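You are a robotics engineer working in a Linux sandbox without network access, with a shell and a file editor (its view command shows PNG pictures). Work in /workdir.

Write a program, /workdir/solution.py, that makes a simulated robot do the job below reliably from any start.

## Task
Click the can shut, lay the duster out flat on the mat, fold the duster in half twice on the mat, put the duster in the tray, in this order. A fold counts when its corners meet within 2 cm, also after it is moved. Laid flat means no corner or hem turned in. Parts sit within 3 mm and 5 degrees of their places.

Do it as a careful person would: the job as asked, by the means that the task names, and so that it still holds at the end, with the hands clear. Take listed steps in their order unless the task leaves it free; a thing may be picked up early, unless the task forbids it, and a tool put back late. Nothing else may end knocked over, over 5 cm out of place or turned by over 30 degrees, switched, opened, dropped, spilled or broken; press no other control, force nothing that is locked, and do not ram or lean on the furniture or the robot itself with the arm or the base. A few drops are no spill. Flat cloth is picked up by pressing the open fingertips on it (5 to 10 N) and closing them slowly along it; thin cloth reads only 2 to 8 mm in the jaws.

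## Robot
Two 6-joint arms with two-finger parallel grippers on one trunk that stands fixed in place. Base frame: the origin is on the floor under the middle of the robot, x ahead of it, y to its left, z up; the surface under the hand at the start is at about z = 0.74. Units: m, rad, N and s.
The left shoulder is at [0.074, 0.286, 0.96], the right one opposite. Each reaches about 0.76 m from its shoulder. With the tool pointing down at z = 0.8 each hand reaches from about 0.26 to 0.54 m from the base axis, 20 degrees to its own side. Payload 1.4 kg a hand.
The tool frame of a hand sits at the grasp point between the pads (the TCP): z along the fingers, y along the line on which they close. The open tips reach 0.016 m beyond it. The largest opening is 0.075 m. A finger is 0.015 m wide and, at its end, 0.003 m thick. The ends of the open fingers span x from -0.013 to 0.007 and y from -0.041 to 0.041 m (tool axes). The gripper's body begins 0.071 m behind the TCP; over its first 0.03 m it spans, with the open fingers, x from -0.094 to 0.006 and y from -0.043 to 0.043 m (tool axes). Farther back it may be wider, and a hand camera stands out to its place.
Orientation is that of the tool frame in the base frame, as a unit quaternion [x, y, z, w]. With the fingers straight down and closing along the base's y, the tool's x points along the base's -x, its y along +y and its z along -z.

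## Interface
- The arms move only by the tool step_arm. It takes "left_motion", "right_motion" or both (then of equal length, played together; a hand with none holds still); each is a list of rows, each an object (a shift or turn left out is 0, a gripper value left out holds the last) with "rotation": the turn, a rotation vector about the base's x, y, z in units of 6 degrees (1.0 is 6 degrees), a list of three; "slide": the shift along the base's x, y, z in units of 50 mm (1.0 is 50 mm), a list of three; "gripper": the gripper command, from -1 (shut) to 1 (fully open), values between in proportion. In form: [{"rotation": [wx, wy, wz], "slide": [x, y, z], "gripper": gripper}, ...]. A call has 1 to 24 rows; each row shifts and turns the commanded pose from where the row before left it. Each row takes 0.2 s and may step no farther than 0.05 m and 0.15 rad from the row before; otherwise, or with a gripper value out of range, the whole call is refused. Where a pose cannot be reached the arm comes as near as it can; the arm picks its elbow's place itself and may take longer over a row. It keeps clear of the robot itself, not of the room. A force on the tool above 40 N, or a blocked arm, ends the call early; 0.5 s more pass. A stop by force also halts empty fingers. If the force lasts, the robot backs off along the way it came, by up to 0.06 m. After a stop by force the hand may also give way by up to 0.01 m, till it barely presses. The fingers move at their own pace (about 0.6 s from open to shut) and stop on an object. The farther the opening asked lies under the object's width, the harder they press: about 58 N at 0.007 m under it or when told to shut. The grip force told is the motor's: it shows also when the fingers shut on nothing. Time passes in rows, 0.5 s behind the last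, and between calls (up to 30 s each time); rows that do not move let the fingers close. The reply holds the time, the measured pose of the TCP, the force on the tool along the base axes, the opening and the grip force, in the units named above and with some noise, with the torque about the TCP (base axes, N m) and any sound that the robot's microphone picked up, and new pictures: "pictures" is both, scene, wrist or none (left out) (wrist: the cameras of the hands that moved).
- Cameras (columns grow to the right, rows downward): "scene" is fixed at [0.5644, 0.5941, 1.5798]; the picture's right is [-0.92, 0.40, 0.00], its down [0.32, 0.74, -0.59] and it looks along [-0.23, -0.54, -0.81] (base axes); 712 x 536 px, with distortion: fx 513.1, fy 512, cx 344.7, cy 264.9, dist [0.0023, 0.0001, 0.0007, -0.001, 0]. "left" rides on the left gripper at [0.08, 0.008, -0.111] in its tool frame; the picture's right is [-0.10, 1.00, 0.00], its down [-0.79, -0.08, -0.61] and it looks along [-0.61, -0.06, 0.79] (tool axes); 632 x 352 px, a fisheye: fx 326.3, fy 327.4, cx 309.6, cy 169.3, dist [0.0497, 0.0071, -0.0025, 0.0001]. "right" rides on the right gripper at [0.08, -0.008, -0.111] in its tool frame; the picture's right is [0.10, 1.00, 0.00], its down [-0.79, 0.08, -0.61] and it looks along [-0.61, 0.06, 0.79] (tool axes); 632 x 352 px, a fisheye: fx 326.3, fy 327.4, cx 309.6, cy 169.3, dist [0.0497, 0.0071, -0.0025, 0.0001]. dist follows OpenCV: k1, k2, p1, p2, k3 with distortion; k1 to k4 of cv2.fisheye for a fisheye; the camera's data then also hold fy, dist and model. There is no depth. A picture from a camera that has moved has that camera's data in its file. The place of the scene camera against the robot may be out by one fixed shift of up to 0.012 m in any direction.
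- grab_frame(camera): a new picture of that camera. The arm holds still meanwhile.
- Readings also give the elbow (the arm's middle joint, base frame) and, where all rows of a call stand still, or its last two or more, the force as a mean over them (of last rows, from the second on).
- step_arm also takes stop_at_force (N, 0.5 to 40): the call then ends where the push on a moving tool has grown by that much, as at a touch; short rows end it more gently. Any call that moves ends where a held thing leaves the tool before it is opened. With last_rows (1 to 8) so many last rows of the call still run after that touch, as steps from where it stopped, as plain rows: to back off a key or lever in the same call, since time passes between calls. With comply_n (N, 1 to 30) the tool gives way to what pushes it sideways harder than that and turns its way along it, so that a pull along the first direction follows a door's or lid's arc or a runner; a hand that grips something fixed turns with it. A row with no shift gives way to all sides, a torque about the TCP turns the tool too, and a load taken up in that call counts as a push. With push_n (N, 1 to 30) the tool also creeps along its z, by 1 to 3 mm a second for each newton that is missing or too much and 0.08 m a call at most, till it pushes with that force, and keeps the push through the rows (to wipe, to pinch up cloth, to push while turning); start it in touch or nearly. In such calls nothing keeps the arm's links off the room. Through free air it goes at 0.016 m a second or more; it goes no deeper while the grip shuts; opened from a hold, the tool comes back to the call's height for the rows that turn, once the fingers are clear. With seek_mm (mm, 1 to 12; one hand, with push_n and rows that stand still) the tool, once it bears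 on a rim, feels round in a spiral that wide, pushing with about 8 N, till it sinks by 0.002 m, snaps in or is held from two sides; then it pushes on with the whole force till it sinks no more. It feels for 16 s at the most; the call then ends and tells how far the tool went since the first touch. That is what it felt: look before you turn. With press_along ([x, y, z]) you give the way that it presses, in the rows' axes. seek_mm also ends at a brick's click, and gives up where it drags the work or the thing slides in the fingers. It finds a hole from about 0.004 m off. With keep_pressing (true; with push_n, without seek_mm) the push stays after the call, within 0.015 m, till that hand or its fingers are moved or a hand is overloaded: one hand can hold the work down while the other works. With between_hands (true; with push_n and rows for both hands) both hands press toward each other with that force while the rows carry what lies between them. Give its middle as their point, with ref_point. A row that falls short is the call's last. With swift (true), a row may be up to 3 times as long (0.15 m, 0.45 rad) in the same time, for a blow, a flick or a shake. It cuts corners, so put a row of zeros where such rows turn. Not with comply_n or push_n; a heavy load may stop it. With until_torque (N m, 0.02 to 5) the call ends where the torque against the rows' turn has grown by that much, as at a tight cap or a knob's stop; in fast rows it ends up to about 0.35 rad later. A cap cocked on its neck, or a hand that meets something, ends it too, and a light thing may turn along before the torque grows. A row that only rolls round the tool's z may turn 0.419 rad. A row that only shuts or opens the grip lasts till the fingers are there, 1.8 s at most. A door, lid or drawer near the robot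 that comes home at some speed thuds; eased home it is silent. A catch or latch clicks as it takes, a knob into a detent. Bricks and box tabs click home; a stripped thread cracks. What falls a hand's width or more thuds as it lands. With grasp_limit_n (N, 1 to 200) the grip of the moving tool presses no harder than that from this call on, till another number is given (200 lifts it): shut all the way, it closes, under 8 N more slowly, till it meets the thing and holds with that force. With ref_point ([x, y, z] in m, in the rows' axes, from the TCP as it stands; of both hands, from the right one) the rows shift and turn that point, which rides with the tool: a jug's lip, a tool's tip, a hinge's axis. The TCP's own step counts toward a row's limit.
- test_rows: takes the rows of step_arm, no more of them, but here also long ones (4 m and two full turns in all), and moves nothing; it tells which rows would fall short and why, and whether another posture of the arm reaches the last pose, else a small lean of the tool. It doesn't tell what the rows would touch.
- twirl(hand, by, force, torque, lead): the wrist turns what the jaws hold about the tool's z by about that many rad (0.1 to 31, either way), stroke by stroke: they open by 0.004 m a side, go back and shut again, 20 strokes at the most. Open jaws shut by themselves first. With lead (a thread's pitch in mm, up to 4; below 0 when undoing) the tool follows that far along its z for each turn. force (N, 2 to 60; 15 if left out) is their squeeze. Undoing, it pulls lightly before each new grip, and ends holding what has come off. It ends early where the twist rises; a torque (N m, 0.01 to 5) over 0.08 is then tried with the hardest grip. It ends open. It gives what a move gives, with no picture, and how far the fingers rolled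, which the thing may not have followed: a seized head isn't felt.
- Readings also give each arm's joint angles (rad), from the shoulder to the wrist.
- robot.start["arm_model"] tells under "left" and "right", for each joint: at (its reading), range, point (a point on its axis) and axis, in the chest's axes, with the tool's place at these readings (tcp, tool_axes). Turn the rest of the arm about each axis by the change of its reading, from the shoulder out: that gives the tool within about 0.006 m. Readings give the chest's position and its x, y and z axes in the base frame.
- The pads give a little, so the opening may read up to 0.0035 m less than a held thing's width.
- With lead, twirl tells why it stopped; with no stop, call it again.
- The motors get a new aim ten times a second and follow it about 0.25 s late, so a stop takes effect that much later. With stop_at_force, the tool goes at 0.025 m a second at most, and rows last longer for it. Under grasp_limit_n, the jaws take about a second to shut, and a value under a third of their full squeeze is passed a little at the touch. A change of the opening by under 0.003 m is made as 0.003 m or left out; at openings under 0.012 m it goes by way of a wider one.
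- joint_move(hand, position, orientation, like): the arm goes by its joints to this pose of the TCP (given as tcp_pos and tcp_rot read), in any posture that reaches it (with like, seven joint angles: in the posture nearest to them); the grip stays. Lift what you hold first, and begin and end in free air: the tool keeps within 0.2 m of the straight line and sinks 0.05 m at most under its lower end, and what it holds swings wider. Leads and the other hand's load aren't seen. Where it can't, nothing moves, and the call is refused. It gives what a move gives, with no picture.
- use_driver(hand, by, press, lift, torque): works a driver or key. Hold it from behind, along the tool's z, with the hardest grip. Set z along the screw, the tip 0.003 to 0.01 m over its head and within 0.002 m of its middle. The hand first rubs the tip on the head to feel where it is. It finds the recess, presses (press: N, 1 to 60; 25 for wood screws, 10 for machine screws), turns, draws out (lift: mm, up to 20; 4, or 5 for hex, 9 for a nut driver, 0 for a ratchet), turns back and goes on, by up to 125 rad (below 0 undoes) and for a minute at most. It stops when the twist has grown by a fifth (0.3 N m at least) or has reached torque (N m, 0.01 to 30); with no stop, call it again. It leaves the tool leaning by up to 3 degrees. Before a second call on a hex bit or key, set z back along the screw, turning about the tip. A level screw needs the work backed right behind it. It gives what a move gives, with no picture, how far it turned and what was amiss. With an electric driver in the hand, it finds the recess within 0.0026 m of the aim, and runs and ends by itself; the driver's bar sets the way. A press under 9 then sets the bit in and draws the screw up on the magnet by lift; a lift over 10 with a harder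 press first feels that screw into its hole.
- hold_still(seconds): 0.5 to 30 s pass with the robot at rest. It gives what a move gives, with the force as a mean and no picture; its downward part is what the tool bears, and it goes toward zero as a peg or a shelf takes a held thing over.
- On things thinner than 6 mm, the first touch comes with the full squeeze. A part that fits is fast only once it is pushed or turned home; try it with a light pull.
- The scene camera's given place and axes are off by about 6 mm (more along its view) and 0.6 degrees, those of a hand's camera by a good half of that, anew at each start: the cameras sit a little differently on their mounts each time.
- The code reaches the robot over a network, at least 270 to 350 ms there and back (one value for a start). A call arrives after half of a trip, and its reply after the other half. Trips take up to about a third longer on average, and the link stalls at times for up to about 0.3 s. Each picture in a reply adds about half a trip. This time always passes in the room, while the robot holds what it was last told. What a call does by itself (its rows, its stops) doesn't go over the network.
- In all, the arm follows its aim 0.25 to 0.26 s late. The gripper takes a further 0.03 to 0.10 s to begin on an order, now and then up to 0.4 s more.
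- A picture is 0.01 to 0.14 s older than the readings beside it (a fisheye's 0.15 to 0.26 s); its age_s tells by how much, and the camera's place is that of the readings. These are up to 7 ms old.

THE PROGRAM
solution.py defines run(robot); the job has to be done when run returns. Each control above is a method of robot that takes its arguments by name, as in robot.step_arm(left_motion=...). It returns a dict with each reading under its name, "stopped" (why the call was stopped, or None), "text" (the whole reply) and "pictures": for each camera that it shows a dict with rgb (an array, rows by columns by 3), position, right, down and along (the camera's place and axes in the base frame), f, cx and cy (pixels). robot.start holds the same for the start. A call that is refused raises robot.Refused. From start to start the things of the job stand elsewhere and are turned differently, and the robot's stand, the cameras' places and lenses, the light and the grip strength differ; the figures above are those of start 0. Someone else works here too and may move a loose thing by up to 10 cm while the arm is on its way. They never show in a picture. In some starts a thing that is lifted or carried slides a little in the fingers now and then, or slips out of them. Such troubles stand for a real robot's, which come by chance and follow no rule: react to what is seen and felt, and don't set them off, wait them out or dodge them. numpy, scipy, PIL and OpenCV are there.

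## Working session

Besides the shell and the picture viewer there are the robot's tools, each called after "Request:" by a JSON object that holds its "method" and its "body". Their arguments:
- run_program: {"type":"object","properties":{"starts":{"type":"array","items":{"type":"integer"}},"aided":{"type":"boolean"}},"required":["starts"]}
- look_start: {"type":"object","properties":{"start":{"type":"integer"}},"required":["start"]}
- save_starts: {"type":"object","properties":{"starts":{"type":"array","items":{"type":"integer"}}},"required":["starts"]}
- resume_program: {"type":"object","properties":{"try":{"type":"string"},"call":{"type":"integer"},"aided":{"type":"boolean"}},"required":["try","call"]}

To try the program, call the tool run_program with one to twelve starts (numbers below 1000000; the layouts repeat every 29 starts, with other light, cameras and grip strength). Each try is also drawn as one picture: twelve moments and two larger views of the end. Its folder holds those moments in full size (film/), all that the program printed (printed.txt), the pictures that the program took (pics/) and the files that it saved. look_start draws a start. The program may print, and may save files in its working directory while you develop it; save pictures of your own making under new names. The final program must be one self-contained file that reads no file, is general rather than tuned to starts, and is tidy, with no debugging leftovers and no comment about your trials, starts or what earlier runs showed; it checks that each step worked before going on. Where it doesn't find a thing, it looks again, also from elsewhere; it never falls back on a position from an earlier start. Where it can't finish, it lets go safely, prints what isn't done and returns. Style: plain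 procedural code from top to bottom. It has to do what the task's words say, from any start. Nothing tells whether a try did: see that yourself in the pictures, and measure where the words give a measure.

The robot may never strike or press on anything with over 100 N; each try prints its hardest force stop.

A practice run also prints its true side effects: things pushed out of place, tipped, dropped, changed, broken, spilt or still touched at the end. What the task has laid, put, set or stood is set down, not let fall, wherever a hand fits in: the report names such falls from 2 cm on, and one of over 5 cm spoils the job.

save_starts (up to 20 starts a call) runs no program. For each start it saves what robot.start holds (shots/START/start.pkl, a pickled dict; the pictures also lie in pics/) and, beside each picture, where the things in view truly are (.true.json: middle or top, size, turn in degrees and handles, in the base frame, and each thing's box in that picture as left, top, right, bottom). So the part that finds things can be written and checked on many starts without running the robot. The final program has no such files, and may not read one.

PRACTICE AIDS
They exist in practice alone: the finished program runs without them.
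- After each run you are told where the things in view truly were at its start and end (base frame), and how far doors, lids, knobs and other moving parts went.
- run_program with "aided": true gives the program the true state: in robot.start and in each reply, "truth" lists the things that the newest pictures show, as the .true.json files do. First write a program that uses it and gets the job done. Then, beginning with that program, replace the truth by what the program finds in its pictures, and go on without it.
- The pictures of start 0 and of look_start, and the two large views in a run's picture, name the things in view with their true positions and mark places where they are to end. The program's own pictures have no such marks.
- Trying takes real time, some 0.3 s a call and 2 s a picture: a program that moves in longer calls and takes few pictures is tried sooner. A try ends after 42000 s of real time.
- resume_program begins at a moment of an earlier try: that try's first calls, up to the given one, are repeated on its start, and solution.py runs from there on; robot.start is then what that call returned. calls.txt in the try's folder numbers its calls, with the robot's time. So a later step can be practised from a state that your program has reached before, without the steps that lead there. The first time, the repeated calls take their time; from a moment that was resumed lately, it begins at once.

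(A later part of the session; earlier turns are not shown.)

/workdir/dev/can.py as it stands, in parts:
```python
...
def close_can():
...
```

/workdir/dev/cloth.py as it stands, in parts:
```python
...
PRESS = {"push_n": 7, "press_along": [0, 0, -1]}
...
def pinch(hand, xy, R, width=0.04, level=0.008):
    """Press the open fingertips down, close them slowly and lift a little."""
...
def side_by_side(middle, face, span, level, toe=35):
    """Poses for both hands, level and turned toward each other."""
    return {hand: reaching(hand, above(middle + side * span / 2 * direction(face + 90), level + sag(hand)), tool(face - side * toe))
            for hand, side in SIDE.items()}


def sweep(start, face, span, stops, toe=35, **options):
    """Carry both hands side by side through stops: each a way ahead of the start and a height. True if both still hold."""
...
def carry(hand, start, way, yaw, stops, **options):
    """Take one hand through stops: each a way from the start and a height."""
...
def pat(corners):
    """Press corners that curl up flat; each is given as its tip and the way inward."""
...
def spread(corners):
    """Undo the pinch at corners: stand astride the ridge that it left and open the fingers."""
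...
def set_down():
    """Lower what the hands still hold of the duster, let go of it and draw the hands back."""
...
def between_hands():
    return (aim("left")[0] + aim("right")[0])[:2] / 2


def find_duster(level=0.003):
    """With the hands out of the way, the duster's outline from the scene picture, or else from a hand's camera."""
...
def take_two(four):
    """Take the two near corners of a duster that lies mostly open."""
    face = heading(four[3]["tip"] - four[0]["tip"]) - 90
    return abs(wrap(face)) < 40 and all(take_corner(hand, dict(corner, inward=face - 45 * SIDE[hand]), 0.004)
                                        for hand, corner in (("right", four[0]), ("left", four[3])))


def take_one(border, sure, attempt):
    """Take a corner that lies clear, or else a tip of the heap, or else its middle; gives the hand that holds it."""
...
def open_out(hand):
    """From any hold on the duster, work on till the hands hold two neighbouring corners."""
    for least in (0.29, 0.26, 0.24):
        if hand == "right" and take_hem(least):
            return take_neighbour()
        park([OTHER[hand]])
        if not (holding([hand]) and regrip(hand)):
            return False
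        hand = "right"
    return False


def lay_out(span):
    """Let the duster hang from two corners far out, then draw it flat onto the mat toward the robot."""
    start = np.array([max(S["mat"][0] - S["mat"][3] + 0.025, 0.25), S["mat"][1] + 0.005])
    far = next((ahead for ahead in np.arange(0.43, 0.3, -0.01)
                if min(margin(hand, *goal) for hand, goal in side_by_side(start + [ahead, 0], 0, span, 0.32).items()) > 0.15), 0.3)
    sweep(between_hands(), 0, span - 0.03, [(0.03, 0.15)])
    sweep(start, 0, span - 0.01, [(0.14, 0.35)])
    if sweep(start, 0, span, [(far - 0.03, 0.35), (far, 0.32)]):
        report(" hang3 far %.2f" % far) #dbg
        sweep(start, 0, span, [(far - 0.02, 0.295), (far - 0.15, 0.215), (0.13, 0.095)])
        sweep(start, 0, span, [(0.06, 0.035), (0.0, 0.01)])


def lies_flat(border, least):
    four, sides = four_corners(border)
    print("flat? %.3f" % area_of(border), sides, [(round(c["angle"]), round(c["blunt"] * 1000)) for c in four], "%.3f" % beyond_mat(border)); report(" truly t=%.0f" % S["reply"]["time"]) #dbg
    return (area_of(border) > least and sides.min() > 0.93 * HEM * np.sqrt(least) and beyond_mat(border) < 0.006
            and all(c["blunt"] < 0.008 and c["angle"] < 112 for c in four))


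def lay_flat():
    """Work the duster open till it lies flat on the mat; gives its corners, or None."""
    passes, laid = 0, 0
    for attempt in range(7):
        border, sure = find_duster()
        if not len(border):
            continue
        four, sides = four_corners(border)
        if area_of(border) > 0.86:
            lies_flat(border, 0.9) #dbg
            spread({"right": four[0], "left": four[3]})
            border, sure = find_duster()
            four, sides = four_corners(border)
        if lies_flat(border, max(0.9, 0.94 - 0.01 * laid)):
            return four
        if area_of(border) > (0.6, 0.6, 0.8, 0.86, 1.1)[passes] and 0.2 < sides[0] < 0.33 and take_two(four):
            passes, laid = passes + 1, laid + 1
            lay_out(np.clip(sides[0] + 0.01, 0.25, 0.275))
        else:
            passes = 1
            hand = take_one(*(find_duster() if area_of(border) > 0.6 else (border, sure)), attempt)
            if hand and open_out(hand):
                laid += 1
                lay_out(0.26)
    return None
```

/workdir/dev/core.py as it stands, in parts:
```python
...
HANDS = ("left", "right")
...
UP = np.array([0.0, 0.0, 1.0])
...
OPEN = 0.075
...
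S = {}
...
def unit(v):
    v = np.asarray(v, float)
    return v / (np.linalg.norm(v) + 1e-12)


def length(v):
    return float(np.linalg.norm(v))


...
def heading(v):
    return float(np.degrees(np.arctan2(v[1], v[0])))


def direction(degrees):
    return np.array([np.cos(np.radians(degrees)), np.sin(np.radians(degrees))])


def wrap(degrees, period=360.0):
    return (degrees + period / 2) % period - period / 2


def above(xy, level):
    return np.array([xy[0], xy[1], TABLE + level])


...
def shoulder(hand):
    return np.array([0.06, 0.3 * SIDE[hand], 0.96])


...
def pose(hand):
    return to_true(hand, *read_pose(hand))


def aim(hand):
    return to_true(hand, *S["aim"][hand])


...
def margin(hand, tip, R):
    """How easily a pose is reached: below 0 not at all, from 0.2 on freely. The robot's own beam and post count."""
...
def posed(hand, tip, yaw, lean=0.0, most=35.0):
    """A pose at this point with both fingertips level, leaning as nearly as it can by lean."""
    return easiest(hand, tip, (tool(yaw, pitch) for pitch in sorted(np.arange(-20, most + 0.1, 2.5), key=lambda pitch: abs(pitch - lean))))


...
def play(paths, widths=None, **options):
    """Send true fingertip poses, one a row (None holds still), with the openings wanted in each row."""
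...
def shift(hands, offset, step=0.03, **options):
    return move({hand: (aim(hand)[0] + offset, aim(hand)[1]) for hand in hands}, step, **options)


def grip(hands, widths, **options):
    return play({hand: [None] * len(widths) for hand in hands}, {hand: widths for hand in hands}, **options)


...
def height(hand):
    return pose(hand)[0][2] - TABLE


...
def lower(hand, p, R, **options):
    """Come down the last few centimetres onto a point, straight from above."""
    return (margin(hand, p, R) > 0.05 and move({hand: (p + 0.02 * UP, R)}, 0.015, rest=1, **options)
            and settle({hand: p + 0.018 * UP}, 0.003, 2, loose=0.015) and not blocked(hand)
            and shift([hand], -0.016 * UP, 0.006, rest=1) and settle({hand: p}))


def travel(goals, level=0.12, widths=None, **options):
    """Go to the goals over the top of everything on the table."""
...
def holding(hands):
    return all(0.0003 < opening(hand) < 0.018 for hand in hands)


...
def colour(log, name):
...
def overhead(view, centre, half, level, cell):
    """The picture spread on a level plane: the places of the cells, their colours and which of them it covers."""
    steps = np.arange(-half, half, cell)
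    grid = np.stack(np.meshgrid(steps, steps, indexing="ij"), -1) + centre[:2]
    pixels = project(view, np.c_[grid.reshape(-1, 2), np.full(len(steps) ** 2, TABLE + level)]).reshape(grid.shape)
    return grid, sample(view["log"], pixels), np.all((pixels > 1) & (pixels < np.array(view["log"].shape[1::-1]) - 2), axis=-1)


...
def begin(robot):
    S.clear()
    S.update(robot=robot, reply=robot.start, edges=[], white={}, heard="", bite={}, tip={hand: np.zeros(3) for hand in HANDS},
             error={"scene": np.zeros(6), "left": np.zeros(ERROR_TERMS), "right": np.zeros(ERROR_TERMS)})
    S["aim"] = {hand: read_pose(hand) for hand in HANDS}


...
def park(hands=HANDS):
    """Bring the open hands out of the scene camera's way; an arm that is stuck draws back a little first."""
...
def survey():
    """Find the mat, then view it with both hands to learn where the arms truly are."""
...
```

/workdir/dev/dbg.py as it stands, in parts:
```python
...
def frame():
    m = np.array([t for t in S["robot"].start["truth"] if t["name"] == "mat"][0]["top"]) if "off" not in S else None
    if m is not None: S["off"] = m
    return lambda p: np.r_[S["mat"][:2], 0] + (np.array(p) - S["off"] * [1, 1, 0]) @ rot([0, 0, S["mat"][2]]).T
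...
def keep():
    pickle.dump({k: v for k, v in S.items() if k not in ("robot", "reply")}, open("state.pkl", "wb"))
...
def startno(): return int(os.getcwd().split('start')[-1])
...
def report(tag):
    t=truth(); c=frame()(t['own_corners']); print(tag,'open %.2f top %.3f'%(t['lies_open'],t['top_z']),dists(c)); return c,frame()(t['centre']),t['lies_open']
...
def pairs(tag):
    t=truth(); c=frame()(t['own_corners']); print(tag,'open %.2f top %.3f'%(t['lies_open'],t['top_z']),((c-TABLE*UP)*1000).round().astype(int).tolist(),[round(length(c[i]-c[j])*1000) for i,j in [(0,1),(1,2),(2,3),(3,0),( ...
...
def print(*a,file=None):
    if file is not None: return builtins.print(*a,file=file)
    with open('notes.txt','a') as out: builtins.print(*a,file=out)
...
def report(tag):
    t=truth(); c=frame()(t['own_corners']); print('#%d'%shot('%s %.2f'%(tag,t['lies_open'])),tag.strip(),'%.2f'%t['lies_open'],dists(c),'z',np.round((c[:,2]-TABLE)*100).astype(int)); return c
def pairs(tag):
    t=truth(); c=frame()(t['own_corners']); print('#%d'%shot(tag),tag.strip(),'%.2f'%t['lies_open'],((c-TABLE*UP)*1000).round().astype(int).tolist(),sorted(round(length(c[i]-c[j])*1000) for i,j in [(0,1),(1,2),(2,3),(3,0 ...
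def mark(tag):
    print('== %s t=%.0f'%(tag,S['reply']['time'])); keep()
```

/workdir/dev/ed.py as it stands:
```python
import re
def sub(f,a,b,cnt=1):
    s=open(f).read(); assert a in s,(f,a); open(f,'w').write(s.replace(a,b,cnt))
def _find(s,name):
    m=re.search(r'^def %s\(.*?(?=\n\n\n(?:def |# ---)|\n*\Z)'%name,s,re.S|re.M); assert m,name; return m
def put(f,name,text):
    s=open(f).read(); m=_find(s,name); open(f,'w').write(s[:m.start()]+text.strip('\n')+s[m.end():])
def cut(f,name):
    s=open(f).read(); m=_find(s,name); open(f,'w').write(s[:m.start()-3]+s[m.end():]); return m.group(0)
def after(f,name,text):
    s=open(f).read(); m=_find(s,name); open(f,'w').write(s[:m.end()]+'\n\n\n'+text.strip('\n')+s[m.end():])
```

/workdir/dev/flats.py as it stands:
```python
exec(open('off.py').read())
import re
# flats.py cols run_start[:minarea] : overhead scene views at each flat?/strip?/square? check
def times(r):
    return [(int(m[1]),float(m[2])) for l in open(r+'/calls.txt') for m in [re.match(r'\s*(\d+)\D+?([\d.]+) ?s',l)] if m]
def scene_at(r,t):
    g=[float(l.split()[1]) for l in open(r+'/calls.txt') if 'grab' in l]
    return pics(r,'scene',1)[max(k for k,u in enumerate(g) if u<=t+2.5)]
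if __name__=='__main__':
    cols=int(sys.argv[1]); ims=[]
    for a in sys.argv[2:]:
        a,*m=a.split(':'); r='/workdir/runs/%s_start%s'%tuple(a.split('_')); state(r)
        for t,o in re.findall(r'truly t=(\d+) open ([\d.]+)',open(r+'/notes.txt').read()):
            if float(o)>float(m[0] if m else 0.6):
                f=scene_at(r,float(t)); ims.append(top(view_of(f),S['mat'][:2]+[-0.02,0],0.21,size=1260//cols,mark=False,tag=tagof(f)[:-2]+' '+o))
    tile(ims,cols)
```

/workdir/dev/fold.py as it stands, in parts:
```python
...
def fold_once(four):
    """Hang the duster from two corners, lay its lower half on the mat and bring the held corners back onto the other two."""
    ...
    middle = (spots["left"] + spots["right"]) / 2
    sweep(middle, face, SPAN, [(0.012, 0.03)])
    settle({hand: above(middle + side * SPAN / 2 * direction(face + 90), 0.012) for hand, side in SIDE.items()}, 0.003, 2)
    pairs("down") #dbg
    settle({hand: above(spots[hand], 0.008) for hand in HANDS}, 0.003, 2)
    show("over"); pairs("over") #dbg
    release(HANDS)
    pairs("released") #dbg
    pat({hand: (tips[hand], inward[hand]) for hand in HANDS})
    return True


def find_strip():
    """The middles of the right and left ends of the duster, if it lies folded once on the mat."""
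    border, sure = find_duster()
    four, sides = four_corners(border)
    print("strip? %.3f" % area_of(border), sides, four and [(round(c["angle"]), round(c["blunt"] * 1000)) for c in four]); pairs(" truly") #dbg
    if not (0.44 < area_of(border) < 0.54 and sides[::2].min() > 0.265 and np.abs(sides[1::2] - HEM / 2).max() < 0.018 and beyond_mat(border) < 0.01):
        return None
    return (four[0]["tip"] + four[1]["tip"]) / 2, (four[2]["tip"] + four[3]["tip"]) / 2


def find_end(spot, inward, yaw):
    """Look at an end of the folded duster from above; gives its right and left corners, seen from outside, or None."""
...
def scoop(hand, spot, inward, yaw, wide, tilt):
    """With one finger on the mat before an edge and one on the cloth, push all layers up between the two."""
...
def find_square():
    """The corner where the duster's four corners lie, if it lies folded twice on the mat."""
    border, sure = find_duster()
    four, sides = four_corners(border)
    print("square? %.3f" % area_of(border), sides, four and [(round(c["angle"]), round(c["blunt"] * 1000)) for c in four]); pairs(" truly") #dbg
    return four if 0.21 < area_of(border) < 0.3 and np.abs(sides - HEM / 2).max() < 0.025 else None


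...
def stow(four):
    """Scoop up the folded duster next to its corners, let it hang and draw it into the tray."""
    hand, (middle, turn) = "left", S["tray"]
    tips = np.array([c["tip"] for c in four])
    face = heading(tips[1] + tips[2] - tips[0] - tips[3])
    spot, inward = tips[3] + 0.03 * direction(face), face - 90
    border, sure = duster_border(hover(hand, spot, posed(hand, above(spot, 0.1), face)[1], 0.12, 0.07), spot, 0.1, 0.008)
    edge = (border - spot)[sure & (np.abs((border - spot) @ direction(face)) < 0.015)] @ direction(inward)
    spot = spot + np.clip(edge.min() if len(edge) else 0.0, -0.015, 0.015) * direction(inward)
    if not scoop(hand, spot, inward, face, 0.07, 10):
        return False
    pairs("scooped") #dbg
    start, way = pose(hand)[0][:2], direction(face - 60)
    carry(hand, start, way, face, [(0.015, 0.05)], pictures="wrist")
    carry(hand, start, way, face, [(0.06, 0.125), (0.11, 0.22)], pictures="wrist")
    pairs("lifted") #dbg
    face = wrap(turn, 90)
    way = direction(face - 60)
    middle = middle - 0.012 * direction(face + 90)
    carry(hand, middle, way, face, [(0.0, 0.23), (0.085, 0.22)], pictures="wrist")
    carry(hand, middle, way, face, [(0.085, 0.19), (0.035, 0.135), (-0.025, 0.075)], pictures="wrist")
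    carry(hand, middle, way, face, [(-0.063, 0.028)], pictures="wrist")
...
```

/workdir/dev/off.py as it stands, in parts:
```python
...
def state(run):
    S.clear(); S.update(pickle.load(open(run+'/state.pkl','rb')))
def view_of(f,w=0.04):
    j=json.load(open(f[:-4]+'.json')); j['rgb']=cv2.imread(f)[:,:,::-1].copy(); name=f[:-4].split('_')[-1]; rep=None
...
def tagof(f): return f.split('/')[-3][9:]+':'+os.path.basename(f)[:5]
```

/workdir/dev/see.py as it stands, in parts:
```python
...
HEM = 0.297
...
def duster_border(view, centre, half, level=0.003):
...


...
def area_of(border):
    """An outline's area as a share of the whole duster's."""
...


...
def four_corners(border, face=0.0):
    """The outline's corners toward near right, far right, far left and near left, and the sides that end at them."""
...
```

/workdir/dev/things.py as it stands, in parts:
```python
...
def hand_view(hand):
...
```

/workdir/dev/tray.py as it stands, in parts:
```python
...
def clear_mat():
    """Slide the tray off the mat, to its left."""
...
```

View /workdir/tmp/a.png

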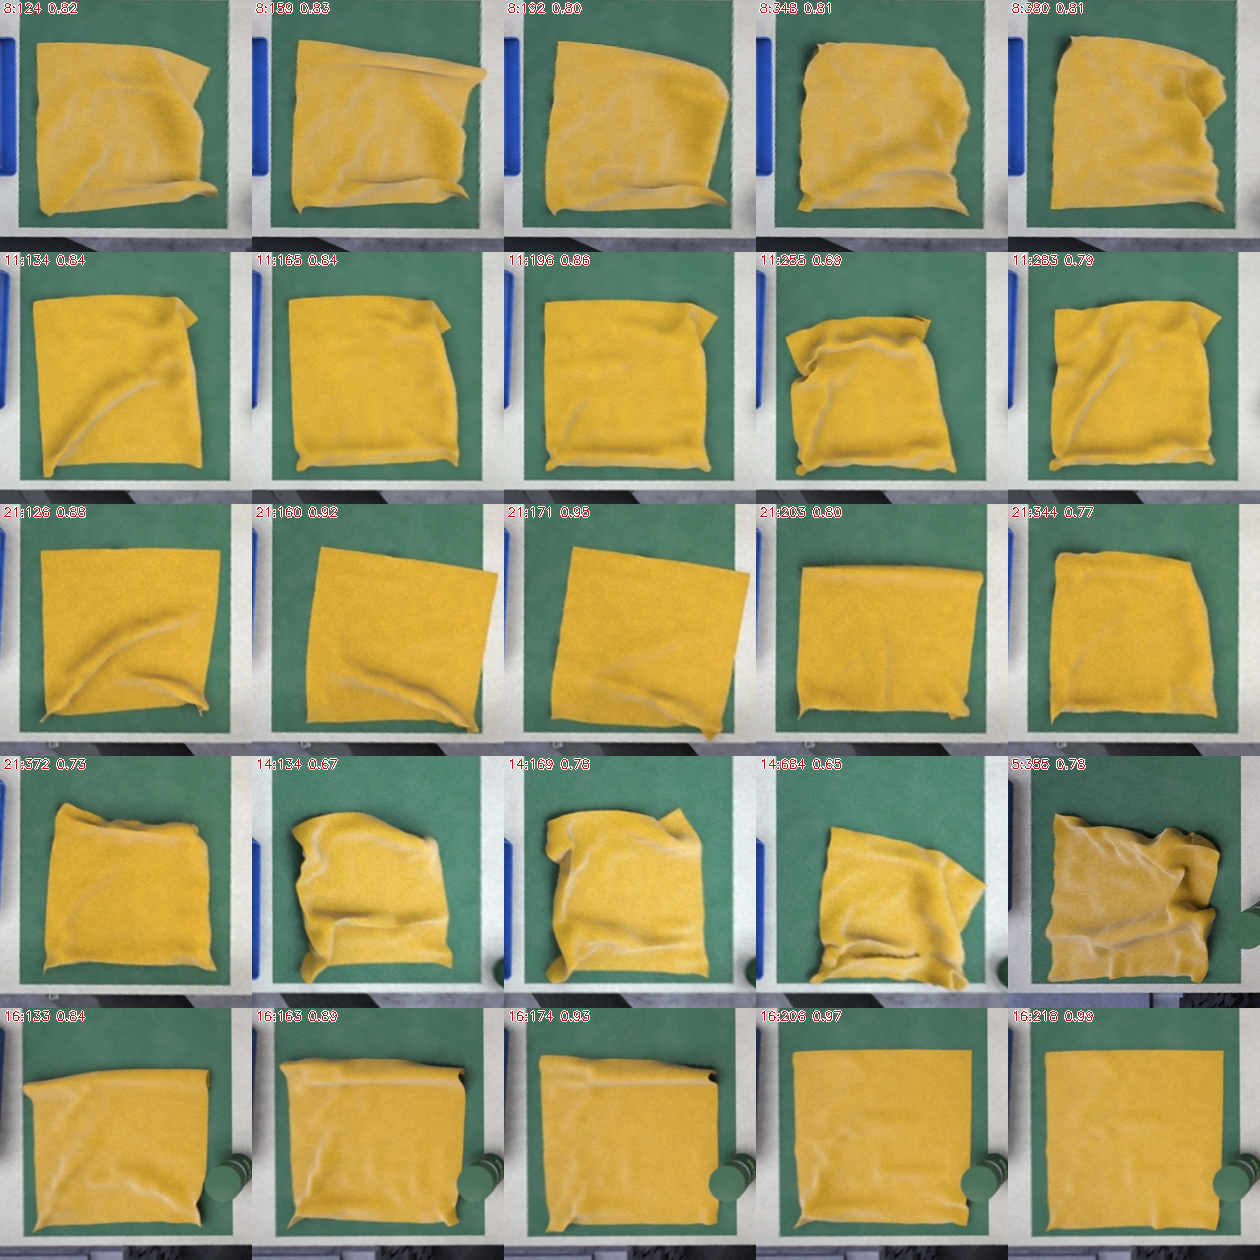

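```bash
cd /workdir/dev; cat > t11.py <<'P'
exec(open('flats.py').read().split("if __name__")[0])
def faults(border,four):
    out=[]
    for k in range(4):
        a,b=four[k-1]['tip'],four[k]['tip']
        chord=a+np.linspace(0.1,0.9,17)[:,None]*(b-a)
        bent=np.linalg.norm(border[None]-chord[:,None],axis=2).min(1).mean()
        out.append((round(1000*(0.29-length(b-a))),round(1000*bent)))
    return out
for a in sys.argv[1:]:
    a,*m=a.split(':'); r='/workdir/runs/%s_start%s'%tuple(a.split('_')); state(r)
    for t,o in re.findall(r'truly t=(\d+) open ([\d.]+)',open(r+'/notes.txt').read()):
        if float(o)>float(m[0] if m else 0.6):
            f=scene_at(r,float(t)); b,s=duster_border(view_of(f),S['mat'][:2]+[0.02,0],0.48); four,sides=four_corners(b)
            fa=faults(b,four); c=np.array([abs(l)+3*d for l,d in fa]); cost=c-0.5*np.roll(c,2)
            print(tagof(f),o,fa,cost,'NRFL'[np.argmin(cost)])
P
python3 t11.py 070_8 070_11 070_21 070_14 070_5:0.72 070_16:0.7 070_3 070_9 070_0
```

```text
8:124_s 0.82 [(-3, 3), (80, 19), (-1, 14), (5, 3)] [ -9.5 130.   37.  -54.5] L
8:159_s 0.83 [(2, 5), (83, 18), (-29, 3), (10, 3)] [ -2.  127.5  29.5 -49.5] L
8:192_s 0.80 [(-7, 2), (76, 11), (18, 10), (4, 4)] [-11.  101.   41.5 -38.5] L
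8:348_s 0.81 [(18, 5), (28, 15), (85, 7), (10, 12)] [-20.   50.   89.5   9.5] N
8:380_s 0.81 [(6, 8), (52, 11), (45, 13), (0, 10)] [-12.   70.   69.  -12.5] L
11:134_s 0.84 [(30, 13), (12, 6), (42, 6), (-5, 1)] [39.  26.  25.5 -7. ] L
11:165_s 0.84 [(18, 4), (18, 10), (51, 5), (7, 1)] [ -3.  43.  51. -14.] L
11:196_s 0.86 [(22, 5), (34, 12), (0, 12), (10, 2)] [ 19.   62.   17.5 -19. ] L
11:255_s 0.69 [(28, 10), (32, 7), (43, 12), (60, 5)] [18.5 15.5 50.  48.5] R
11:283_s 0.79 [(22, 3), (45, 11), (14, 14), (26, 2)] [ 3.  62.  40.5 -7. ] L
21:126_s 0.88 [(25, 5), (23, 2), (-9, 3), (16, 1)] [31.  19.5 -2.   4.5] F
21:160_s 0.92 [(10, 10), (22, 4), (-11, 1), (-3, 6)] [33.  23.5 -6.   4. ] F
21:171_s 0.95 [(5, 3), (19, 1), (-11, 1), (4, 2)] [ 7. 17.  7. -1.] L
21:203_s 0.80 [(4, 2), (52, 8), (-11, 5), (53, 3)] [-3. 45. 21. 24.] N
21:344_s 0.77 [(14, 7), (30, 9), (70, 6), (17, 2)] [-9.  45.5 70.5 -5.5] N
21:372_s 0.73 [(12, 7), (45, 10), (67, 13), (10, 6)] [-20.   61.   89.5  -9.5] N
14:134_s 0.67 [(47, 17), (82, 4), (47, 21), (26, 7)] [43.  70.5 61.   0. ] L
14:169_s 0.78 [(26, 11), (8, 12), (71, 6), (17, 7)] [14.5 25.  59.5 16. ] N
14:684_s 0.65 [(32, 8), (115, 14), (15, 15), (28, 4)] [ 26.  137.   32.  -38.5] L
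5:355_s 0.78 [(41, 9), (55, 10), (22, 6), (11, 3)] [ 48.   75.    6.  -22.5] L
16:133_s 0.84 [(25, 4), (33, 4), (-27, 8), (52, 9)] [11.5  5.5 32.5 56.5] R
16:163_s 0.89 [(17, 6), (28, 4), (-16, 8), (24, 7)] [15.  17.5 22.5 25. ] N
16:174_s 0.93 [(15, 8), (34, 6), (-2, 4), (-9, 2)] [ 32.   44.5  -5.5 -11. ] L
16:206_s 0.97 [(7, 1), (1, 4), (-9, 2), (8, 2)] [ 2.5  6.  10.   7.5] N
16:218_s 0.99 [(11, 2), (-7, 4), (-6, 2), (-4, 1)] [11.  15.5  3.5 -2.5] L
3:135_s 0.75 [(4, 2), (-4, 6), (-1, 9), (126, 3)] [ -4.  -45.5  23.  124. ] R
3:182_s 0.88 [(25, 1), (14, 4), (25, 10), (31, 10)] [ 0.5 -4.5 41.  48. ] R
3:193_s 0.92 [(12, 2), (3, 4), (27, 10), (35, 10)] [-10.5 -17.5  48.   57.5] R
3:224_s 0.96 [(10, 3), (1, 2), (-3, 4), (8, 1)] [11.5  1.5  5.5  7.5] R
3:235_s 0.99 [(2, 2), (-2, 3), (-3, 4), (9, 2)] [ 0.5  3.5 11.   9.5] N
9:134_s 0.90 [(22, 1), (39, 11), (9, 14), (16, 3)] [ -0.5  59.5  38.5 -11. ] L
9:145_s 0.94 [(1, 1), (46, 7), (6, 15), (4, 2)] [-21.5  62.   49.  -23.5] L
9:175_s 0.98 [(7, 4), (0, 2), (-5, 3), (6, 2)] [12.   0.   4.5  9. ] R
9:186_s 0.98 [(-2, 1), (4, 1), (-5, 3), (2, 2)] [-2.   3.  11.5  4.5] N
0:244_s 0.88 [(6, 4), (37, 10), (2, 5), (5, 3)] [  9.5  60.    8.  -19.5] L
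0:255_s 0.92 [(-3, 3), (23, 6), (4, 5), (6, 2)] [ 2.5 35.  13.  -8.5] L
0:284_s 0.93 [(-1, 3), (26, 8), (0, 4), (0, 2)] [  4.  47.   7. -19.] L
0:294_s 0.95 [(3, 3), (20, 4), (-1, 4), (-5, 3)] [ 5.5 25.   7.  -2. ] L
```

```bash
cd /workdir/dev; ls -la --time-style=+%d-%H:%M fold*.py old/ e2[0-9].py e3[0-2].py | awk '{print $6,$7}' | tr '\n' ';'; for f in fold_old.py fold_two.py fold_mid.py old/fold*.py; do echo "## $f"; grep -A1 '^def ' $f | grep -v '^--' | cut -c1-170; done
```

```text
02-22:59 e20.py;02-21:48 e21.py;02-22:28 e22.py;02-23:30 e23.py;02-23:37 e24.py;03-01:41 e25.py;03-01:44 e26.py;03-02:27 e27.py;03-03:13 e28.py;03-03:20 e29.py;03-03:50 e30.py;03-04:00 e31.py;03-06:09 e32.py;03-06:28 fold.py;03-02:27 fold_mid.py;03-00:32 fold_old.py;03-01:41 fold_two.py; ; ; ;03-06:28 .;03-07:39 ..;03-06:28 cloth.py;03-06:28 core.py;03-06:28 fold.py;03-06:28 see.py;03-06:28 things.py;## fold_old.py
def four_corners(view, centre, half, face=0.0, level=0.003):
    """The outline's tips toward near right, far right, far left and near left, and the share of their quadrangle that it fills."""
def abreast(centre, level, span, face):
    """Poses of both hands side by side, turned toward each other; close together they lean apart."""
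def sweep(start, face, span, stops, **options):
    """Carry both hands, kept level, through these stops, each a way ahead of the start and a height."""
def lower_corner(view, hand, face):
    """The corner of the lower layer on this hand's side, or None."""
def release(hand):
    grip([hand], [0.016] * 3)
def lay_folded(start, face, span, bites, far):
    """Lay the hanging duster's lower half on the mat, then bring the held corners back onto its corners."""
def fold_first():
    face, middle = -60, (pose("left")[0] + pose("right")[0])[:2] / 2
def fold_again(a, b):
    face = heading(a["tip"] - b["tip"]) - 90
def stow(corner):
    """Take all four corners together, let the duster hang, and draw it along the tray's diagonal."""
## fold_two.py
def four_corners(view, centre, half, face=0.0, level=0.003):
    """The outline's tips toward near right, far right, far left and near left, and the share of their quadrangle that it fills."""
def abreast(centre, level, span, face):
    """Poses of both hands side by side, turned toward each other; close together they lean apart."""
def sweep(hold, start, face, span, stops, **options):
    """Carry both hands, kept level, through these stops, each a way ahead of the start and a height."""
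def lower_corner(view, hand, face):
    """The corner of the lower layer on this hand's side, or None."""
def release(hand):
    grip([hand], [0.016] * 3)
def lay_folded(start, face, span, bites, far):
    """Lay the hanging duster's lower half on the mat, then bring the held corners back onto its corners."""
def fold_first():
    face, middle = -60, (pose("left")[0] + pose("right")[0])[:2] / 2
def opposed(centre, level, span, face, tilt=0.0):
    """Poses of both hands facing each other along a hem; with a tilt below 0 the rear fingers are the lower ones."""
def scoop(goals, way):
    """With one finger on the mat before a hem and one on the cloth, push up every layer toward the second and lift them."""
def end_corner(view, spot, inward, reach=0.05):
    """The outermost square corner near a spot that opens about this way, or None."""
def fold_again(near, face):
    """Take the strip's near end in both hands and carry it over onto the far end."""
def stow(far, face):
    """Scoop up the open end of the folded duster, let it hang, and draw it into the tray."""
## fold_mid.py
def four_corners(view, centre, half, face=0.0, level=0.003):
    """The outline's tips toward near right, far right, far left and near left, and the share of their quadrangle that it fills."""
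def abreast(centre, level, span, face):
    """Poses of both hands side by side, turned toward each other; close together they lean apart."""
def sweep(hold, start, face, span, stops, **options):
    """Carry both hands, kept level, through these stops, each a way ahead of the start and a height."""
def lower_corner(view, hand, face):
    """The corner of the lower layer on this hand's side, or None."""
def release(hand):
    grip([hand], [0.016] * 3)
def lay_folded(start, face, span, bites, far):
    """Lay the hanging duster's lower half on the mat, then bring the held corners back onto its corners."""
def fold_first():
    face, middle = -60, (pose("left")[0] + pose("right")[0])[:2] / 2
def find_end(spot, inward, yaw):
    """Look at an end of the folded duster from above; gives its right and left corners, seen from outside, or None."""
def scoop(spot, inward, yaw, tilt):
    """With one finger on the mat before a hem and one on the cloth, push every layer up between the two."""
def carry(start, way, yaw, stops, **options):
    """Take the left hand through these stops, each a way from the start and a height."""
def fold_again(near, far):
    """Take the strip's near end by its middle and carry it over onto the far end."""
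def stow(spot, face):
    """Scoop up the open end of the folded duster, let it hang, and draw it into the tray."""
## old/fold.py
def lower_corner(view, hand, face):
    """The corner of the lower layer on this hand's side, or None."""
def fold_once(border, sure):
    """Hang the duster from two corners, lay its lower half on the mat and bring the held corners back onto the other two."""
def find_strip():
    """The middles of the right and left ends of the duster, if it lies folded once on the mat."""
def find_end(spot, inward, yaw):
    """Look at an end of the folded duster from above; gives its right and left corners, seen from outside, or None."""
def scoop(hand, spot, inward, yaw, wide, tilt):
    """With one finger on the mat before an edge and one on the cloth, push all layers up between the two."""
def fold_again(right, left):
    """Take the strip's right end by its middle, carry it over onto the left end and stroke its hem out."""
def find_square():
    """The corner where the duster's four corners lie, if it lies folded twice on the mat."""
def find_corner(hand, tip, inward, level):
    """A closer look at the corner where the four layers end."""
def stow(four):
    """Scoop up the folded duster next to its corners, let it hang and draw it into the tray."""
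```

```bash
cd /workdir/dev; cp core.py cloth.py fold.py see.py things.py old/; python3 - <<'P'
exec(open('ed.py').read())
put('cloth.py','lay_out','''
def lay_out(span):
    """Let the duster hang from two corners far out, then draw it flat onto the mat toward the robot."""
    start = np.array([max(S["mat"][0] - S["mat"][3] + 0.025, 0.25), S["mat"][1] + 0.005])
    far = next((ahead for ahead in np.arange(0.38, 0.28, -0.01)
                if min(margin(hand, *goal) for hand, goal in side_by_side(start + [ahead, 0], 0, span, 0.3).items()) > 0.15), 0.28)
    sweep(between_hands(), 0, span - 0.025, [(0.03, 0.15)])
    if sweep(start, 0, span - 0.01, [(far - 0.27, 0.32)]):
        sweep(start, 0, span, [(far, 0.3), (far - 0.01, 0.25), (far - 0.15, 0.17), (0.13, 0.095)])
        sweep(start, 0, span, [(0.06, 0.04), (0.0, 0.012)])


def best_side(border, four, repeats):
    """The side to hang the duster from, counted from the near one: whole, straight and opposite a faulty one."""
    faults = []
    for k in range(4):
        a, b = four[k - 1]["tip"], four[k]["tip"]
        chord = a + np.linspace(0.1, 0.9, 17)[:, None] * (b - a)
        faults.append(abs(length(b - a) - HEM + 0.007) + 3 * np.linalg.norm(border - chord[:, None], axis=2).min(1).mean())
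    return int(np.argmin(faults - 0.5 * np.roll(faults, 2) + [0.02 * repeats - 0.015, 0, 0.015, 0]))


def turn_duster(middle, by):
    """Press the open fingertips on the duster's middle and turn it about that on the middle of the mat."""
    goal = np.array([max(S["mat"][0] - 0.015, 0.405), S["mat"][1]])
    options = []
    for hand in HANDS:
        yaw = heading(goal - shoulder(hand)[:2])
        path = [posed(hand, above(middle + t * (goal - middle), 0.01), yaw + (t - 0.5) * by) for t in np.linspace(0, 1, int(abs(by) / 7) + 6)]
        options.append((min(margin(hand, *stop) for stop in path), hand, path))
    _, hand, path = max(options, key=lambda option: option[0])
    travel({hand: (path[0][0] + 0.05 * UP, path[0][1])}, 0.1, {hand: OPEN})
    if lower(hand, *path[0]):
        grip([hand], [OPEN] * 5, **PRESS)
        play({hand: [(np.r_[p[:2], aim(hand)[0][2]], R) for p, R in path]}, **PRESS)
    shift([hand], 0.08 * UP, 0.02)
''')
put('cloth.py','lay_flat','''
def lay_flat():
    """Work the duster open till it lies flat on the mat; gives its corners, or None."""
    passes, repeats, laid = 0, 0, 0
    for attempt in range(7):
        if S["reply"]["time"] > LIMIT: return None #dbg
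        border, sure = find_duster()
        if not len(border):
            continue
        four, sides = four_corners(border)
        if area_of(border) > 0.7:
            lies_flat(border, 0.9) #dbg
            spread({"right": four[0], "left": four[3]})
            border, sure = find_duster()
            four, sides = four_corners(border)
        if lies_flat(border, max(0.9, 0.95 - 0.01 * laid)):
            return four
        if area_of(border) > min(0.5 + 0.07 * passes, 0.8):
            side = best_side(border, four, repeats)
            by = wrap(90 - heading(four[side - 1]["tip"] - four[side]["tip"]))
            print(" side", "NRFL"[side], round(by)) #dbg
            if abs(by) > 20:
                turn_duster(border.mean(0), by)
                four, sides = four_corners(find_duster()[0])
                report(" turned") #dbg
            passes, repeats = passes + 1, 0 if side else repeats + 1
            if 0.18 < sides[0] < 0.33 and take_two(four):
                laid += 1
                lay_out(np.clip(sides[0], 0.24, 0.27))
        else:
            passes, repeats = 0, 0
            hand = take_one(border, sure, attempt)
            if hand and open_out(hand):
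                laid += 1
                lay_out(0.26)
    return None
''')
sub('cloth.py','for least in (0.29, 0.26, 0.24):','for least in (0.27, 0.2):')
sub('cloth.py','sides.min() > 0.93 * HEM * np.sqrt(least)','sides.min() > 0.955 * HEM * np.sqrt(least)')
sub('fold.py','''    pat({hand: (tips[hand], inward[hand]) for hand in HANDS})
    return True


def find_strip''','''    if V["spread"]: spread({hand: {"point": tips[hand], "inward": inward[hand]} for hand in HANDS}); return True #dbg
    pat({hand: (tips[hand], inward[hand]) for hand in HANDS})
    return True


def find_strip''')
sub('fold.py','np.abs(sides[1::2] - HEM / 2).max() < 0.018','np.abs(sides[1::2] - HEM / 2 + 0.006).max() < 0.02')
put('fold.py','fold_again','''
def left_behind(hand, spot):
    """Whether the hand's camera still shows cloth on the mat round a point."""
    _, log, seen = overhead(hand_view(hand), spot, 0.008, 0.002, 0.002)
    print(" behind %.2f seen %.2f" % (colour(log, "yellow").mean(), seen.mean())) #dbg
    return (colour(log, "yellow") & seen).mean() > 0.4


def crease_from(hand, corner, onward):
    """How far the new crease lies from the strip's left end at its near and far edges, or None."""
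    axes = np.array([direction(onward + 180), direction(onward - 90)])
    border, sure = duster_border(hand_view(hand), corner + [HEM / 2, HEM / 4] @ axes, 0.12, 0.006)
    away, along = axes @ (border[sure] - corner).T
    rows = [(s, away[np.abs(along - s) < 0.005].max(initial=0)) for s in np.arange(0.015, 0.13, 0.01)]
    rows = np.array([row for row in rows if row[1] > 0.115])
    return np.polyval(np.polyfit(*rows.T, 1), [0, HEM / 2]) if len(rows) > 4 else None


def fold_again(right, left):
    """Take the strip's right end, carry it over onto the left end and stroke its hem out."""
    hand, face = "left", heading(left - right)
    (d, c), (b, a) = find_end(left, face + 180, face - 90), find_end(right, face, face - 90)
    inward, onward = heading(a - b) - 90, heading(d - c) - 90
    if not scoop(hand, a + V["at"] * (b - a), inward, inward - 90, V["wide"], V["tilt"]):
        return False
    start = pose(hand)[0][:2]
    end = d + (start - a) @ unit(b - a) * unit(c - d)
    way, far = unit(end - start), length(end - start)
    carry(hand, start, way, inward - 90, [(0.02, 0.05), (0.07, 0.08)], pictures="wrist")
    missed = left_behind(hand, a + 0.025 * direction(inward - 45))
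    pairs("lifted") #dbg
    carry(hand, start, way, onward - 90, [(0.12, 0.09), (far - 0.09, 0.07)])
    short = V["wide"]
    for _ in range(4):
        shift([hand], above(end - short * way, 0.028) - pose(hand)[0], 0.012, rest=2, pictures="wrist")
        crease = crease_from(hand, d, onward)
        spare = 0.0 if crease is None else crease @ [0.7, 0.3] - HEM / 2
        short = (end - pose(hand)[0][:2]) @ way
        print(" crease", crease, "spare %.1f short %.1f z %.1f" % (spare * 1000, short * 1000, height(hand) * 1000)) #dbg
        if spare < 0.002 or short < 0.01:
            break
        short = max(0.005, short - 1.5 * spare)
    pairs("coming") #dbg
    if not holding([hand]):
        return False
    grip([hand], [0.03] * 4)
    shift([hand], np.r_[(short + 0.02) * way, 0.0], 0.01)
    pairs("open") #dbg
    pat({hand: (d, onward - 135)})
    return True
''')
sub('fold.py','''    if not scoop(hand, spot, inward, face, 0.07, 10):
        return False
''','''    if V["stow"] == "pinch":
        spot = spot + 0.04 * direction(inward)
        R = posed(hand, above(spot, 0), face)[1]
        travel({hand: (above(spot, 0.05), R)}, 0.06, {hand: 0.06})
        if not pinch(hand, spot, R, 0.06, 0.014):
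            return False
    elif V["stow"] == "corner":
        spot = spot - 0.03 * direction(face) + 0.022 * direction(face - 45)
        R = posed(hand, above(spot, 0), face - 45)[1]
        travel({hand: (above(spot, 0.05), R)}, 0.06, {hand: 0.05})
        if not pinch(hand, spot, R, 0.05, 0.014):
            return False
    elif not scoop(hand, spot, inward, face, 0.06, 16):
        return False
    off = -45 if V["stow"] == "corner" else 0
''')
s=open('fold.py').read(); i=s.index('    pairs("scooped")'); t=s[i:].replace('way, face, [','way, face + off, [')
t=t.replace('''[(0.015, 0.05)], pictures="wrist")''','''[(0.015, 0.035), (0.04, 0.06)], pictures="wrist")
    missed = left_behind(hand, tips[3] + 0.015 * direction(face - 45))''')
open('fold.py','w').write(s[:i]+t)
P
cat > e35.py <<'P'
V={}; LIMIT=560
def run(robot):
    n=[0,1,3,5,8,9,11,14,16,17,21,28].index(startno())
    V.update(spread=n%2==0, wide=(0.045,0.055)[n//2%2], at=0.42, tilt=10, stow=('pinch','corner','scoop')[n%3]); print(V)
    begin(robot); survey(); frame()
    ok=close_can(); mark('can %s'%ok)
    if not ok: return
    park(); clear_mat(); mark('tray')
    flat=lay_flat(); mark('flat %s'%bool(flat))
    if flat and fold_once(flat):
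        ends=find_strip(); mark('once')
        if ends and fold_again(*ends):
            c=find_square(); mark('twice')
            if c and stow(c):
                set_down(); mark('stowed'); pairs('stowed')
    set_down(); keep()
P
./m.sh e35.py
```

```text
dups ['play', 'report', 'pairs']
```

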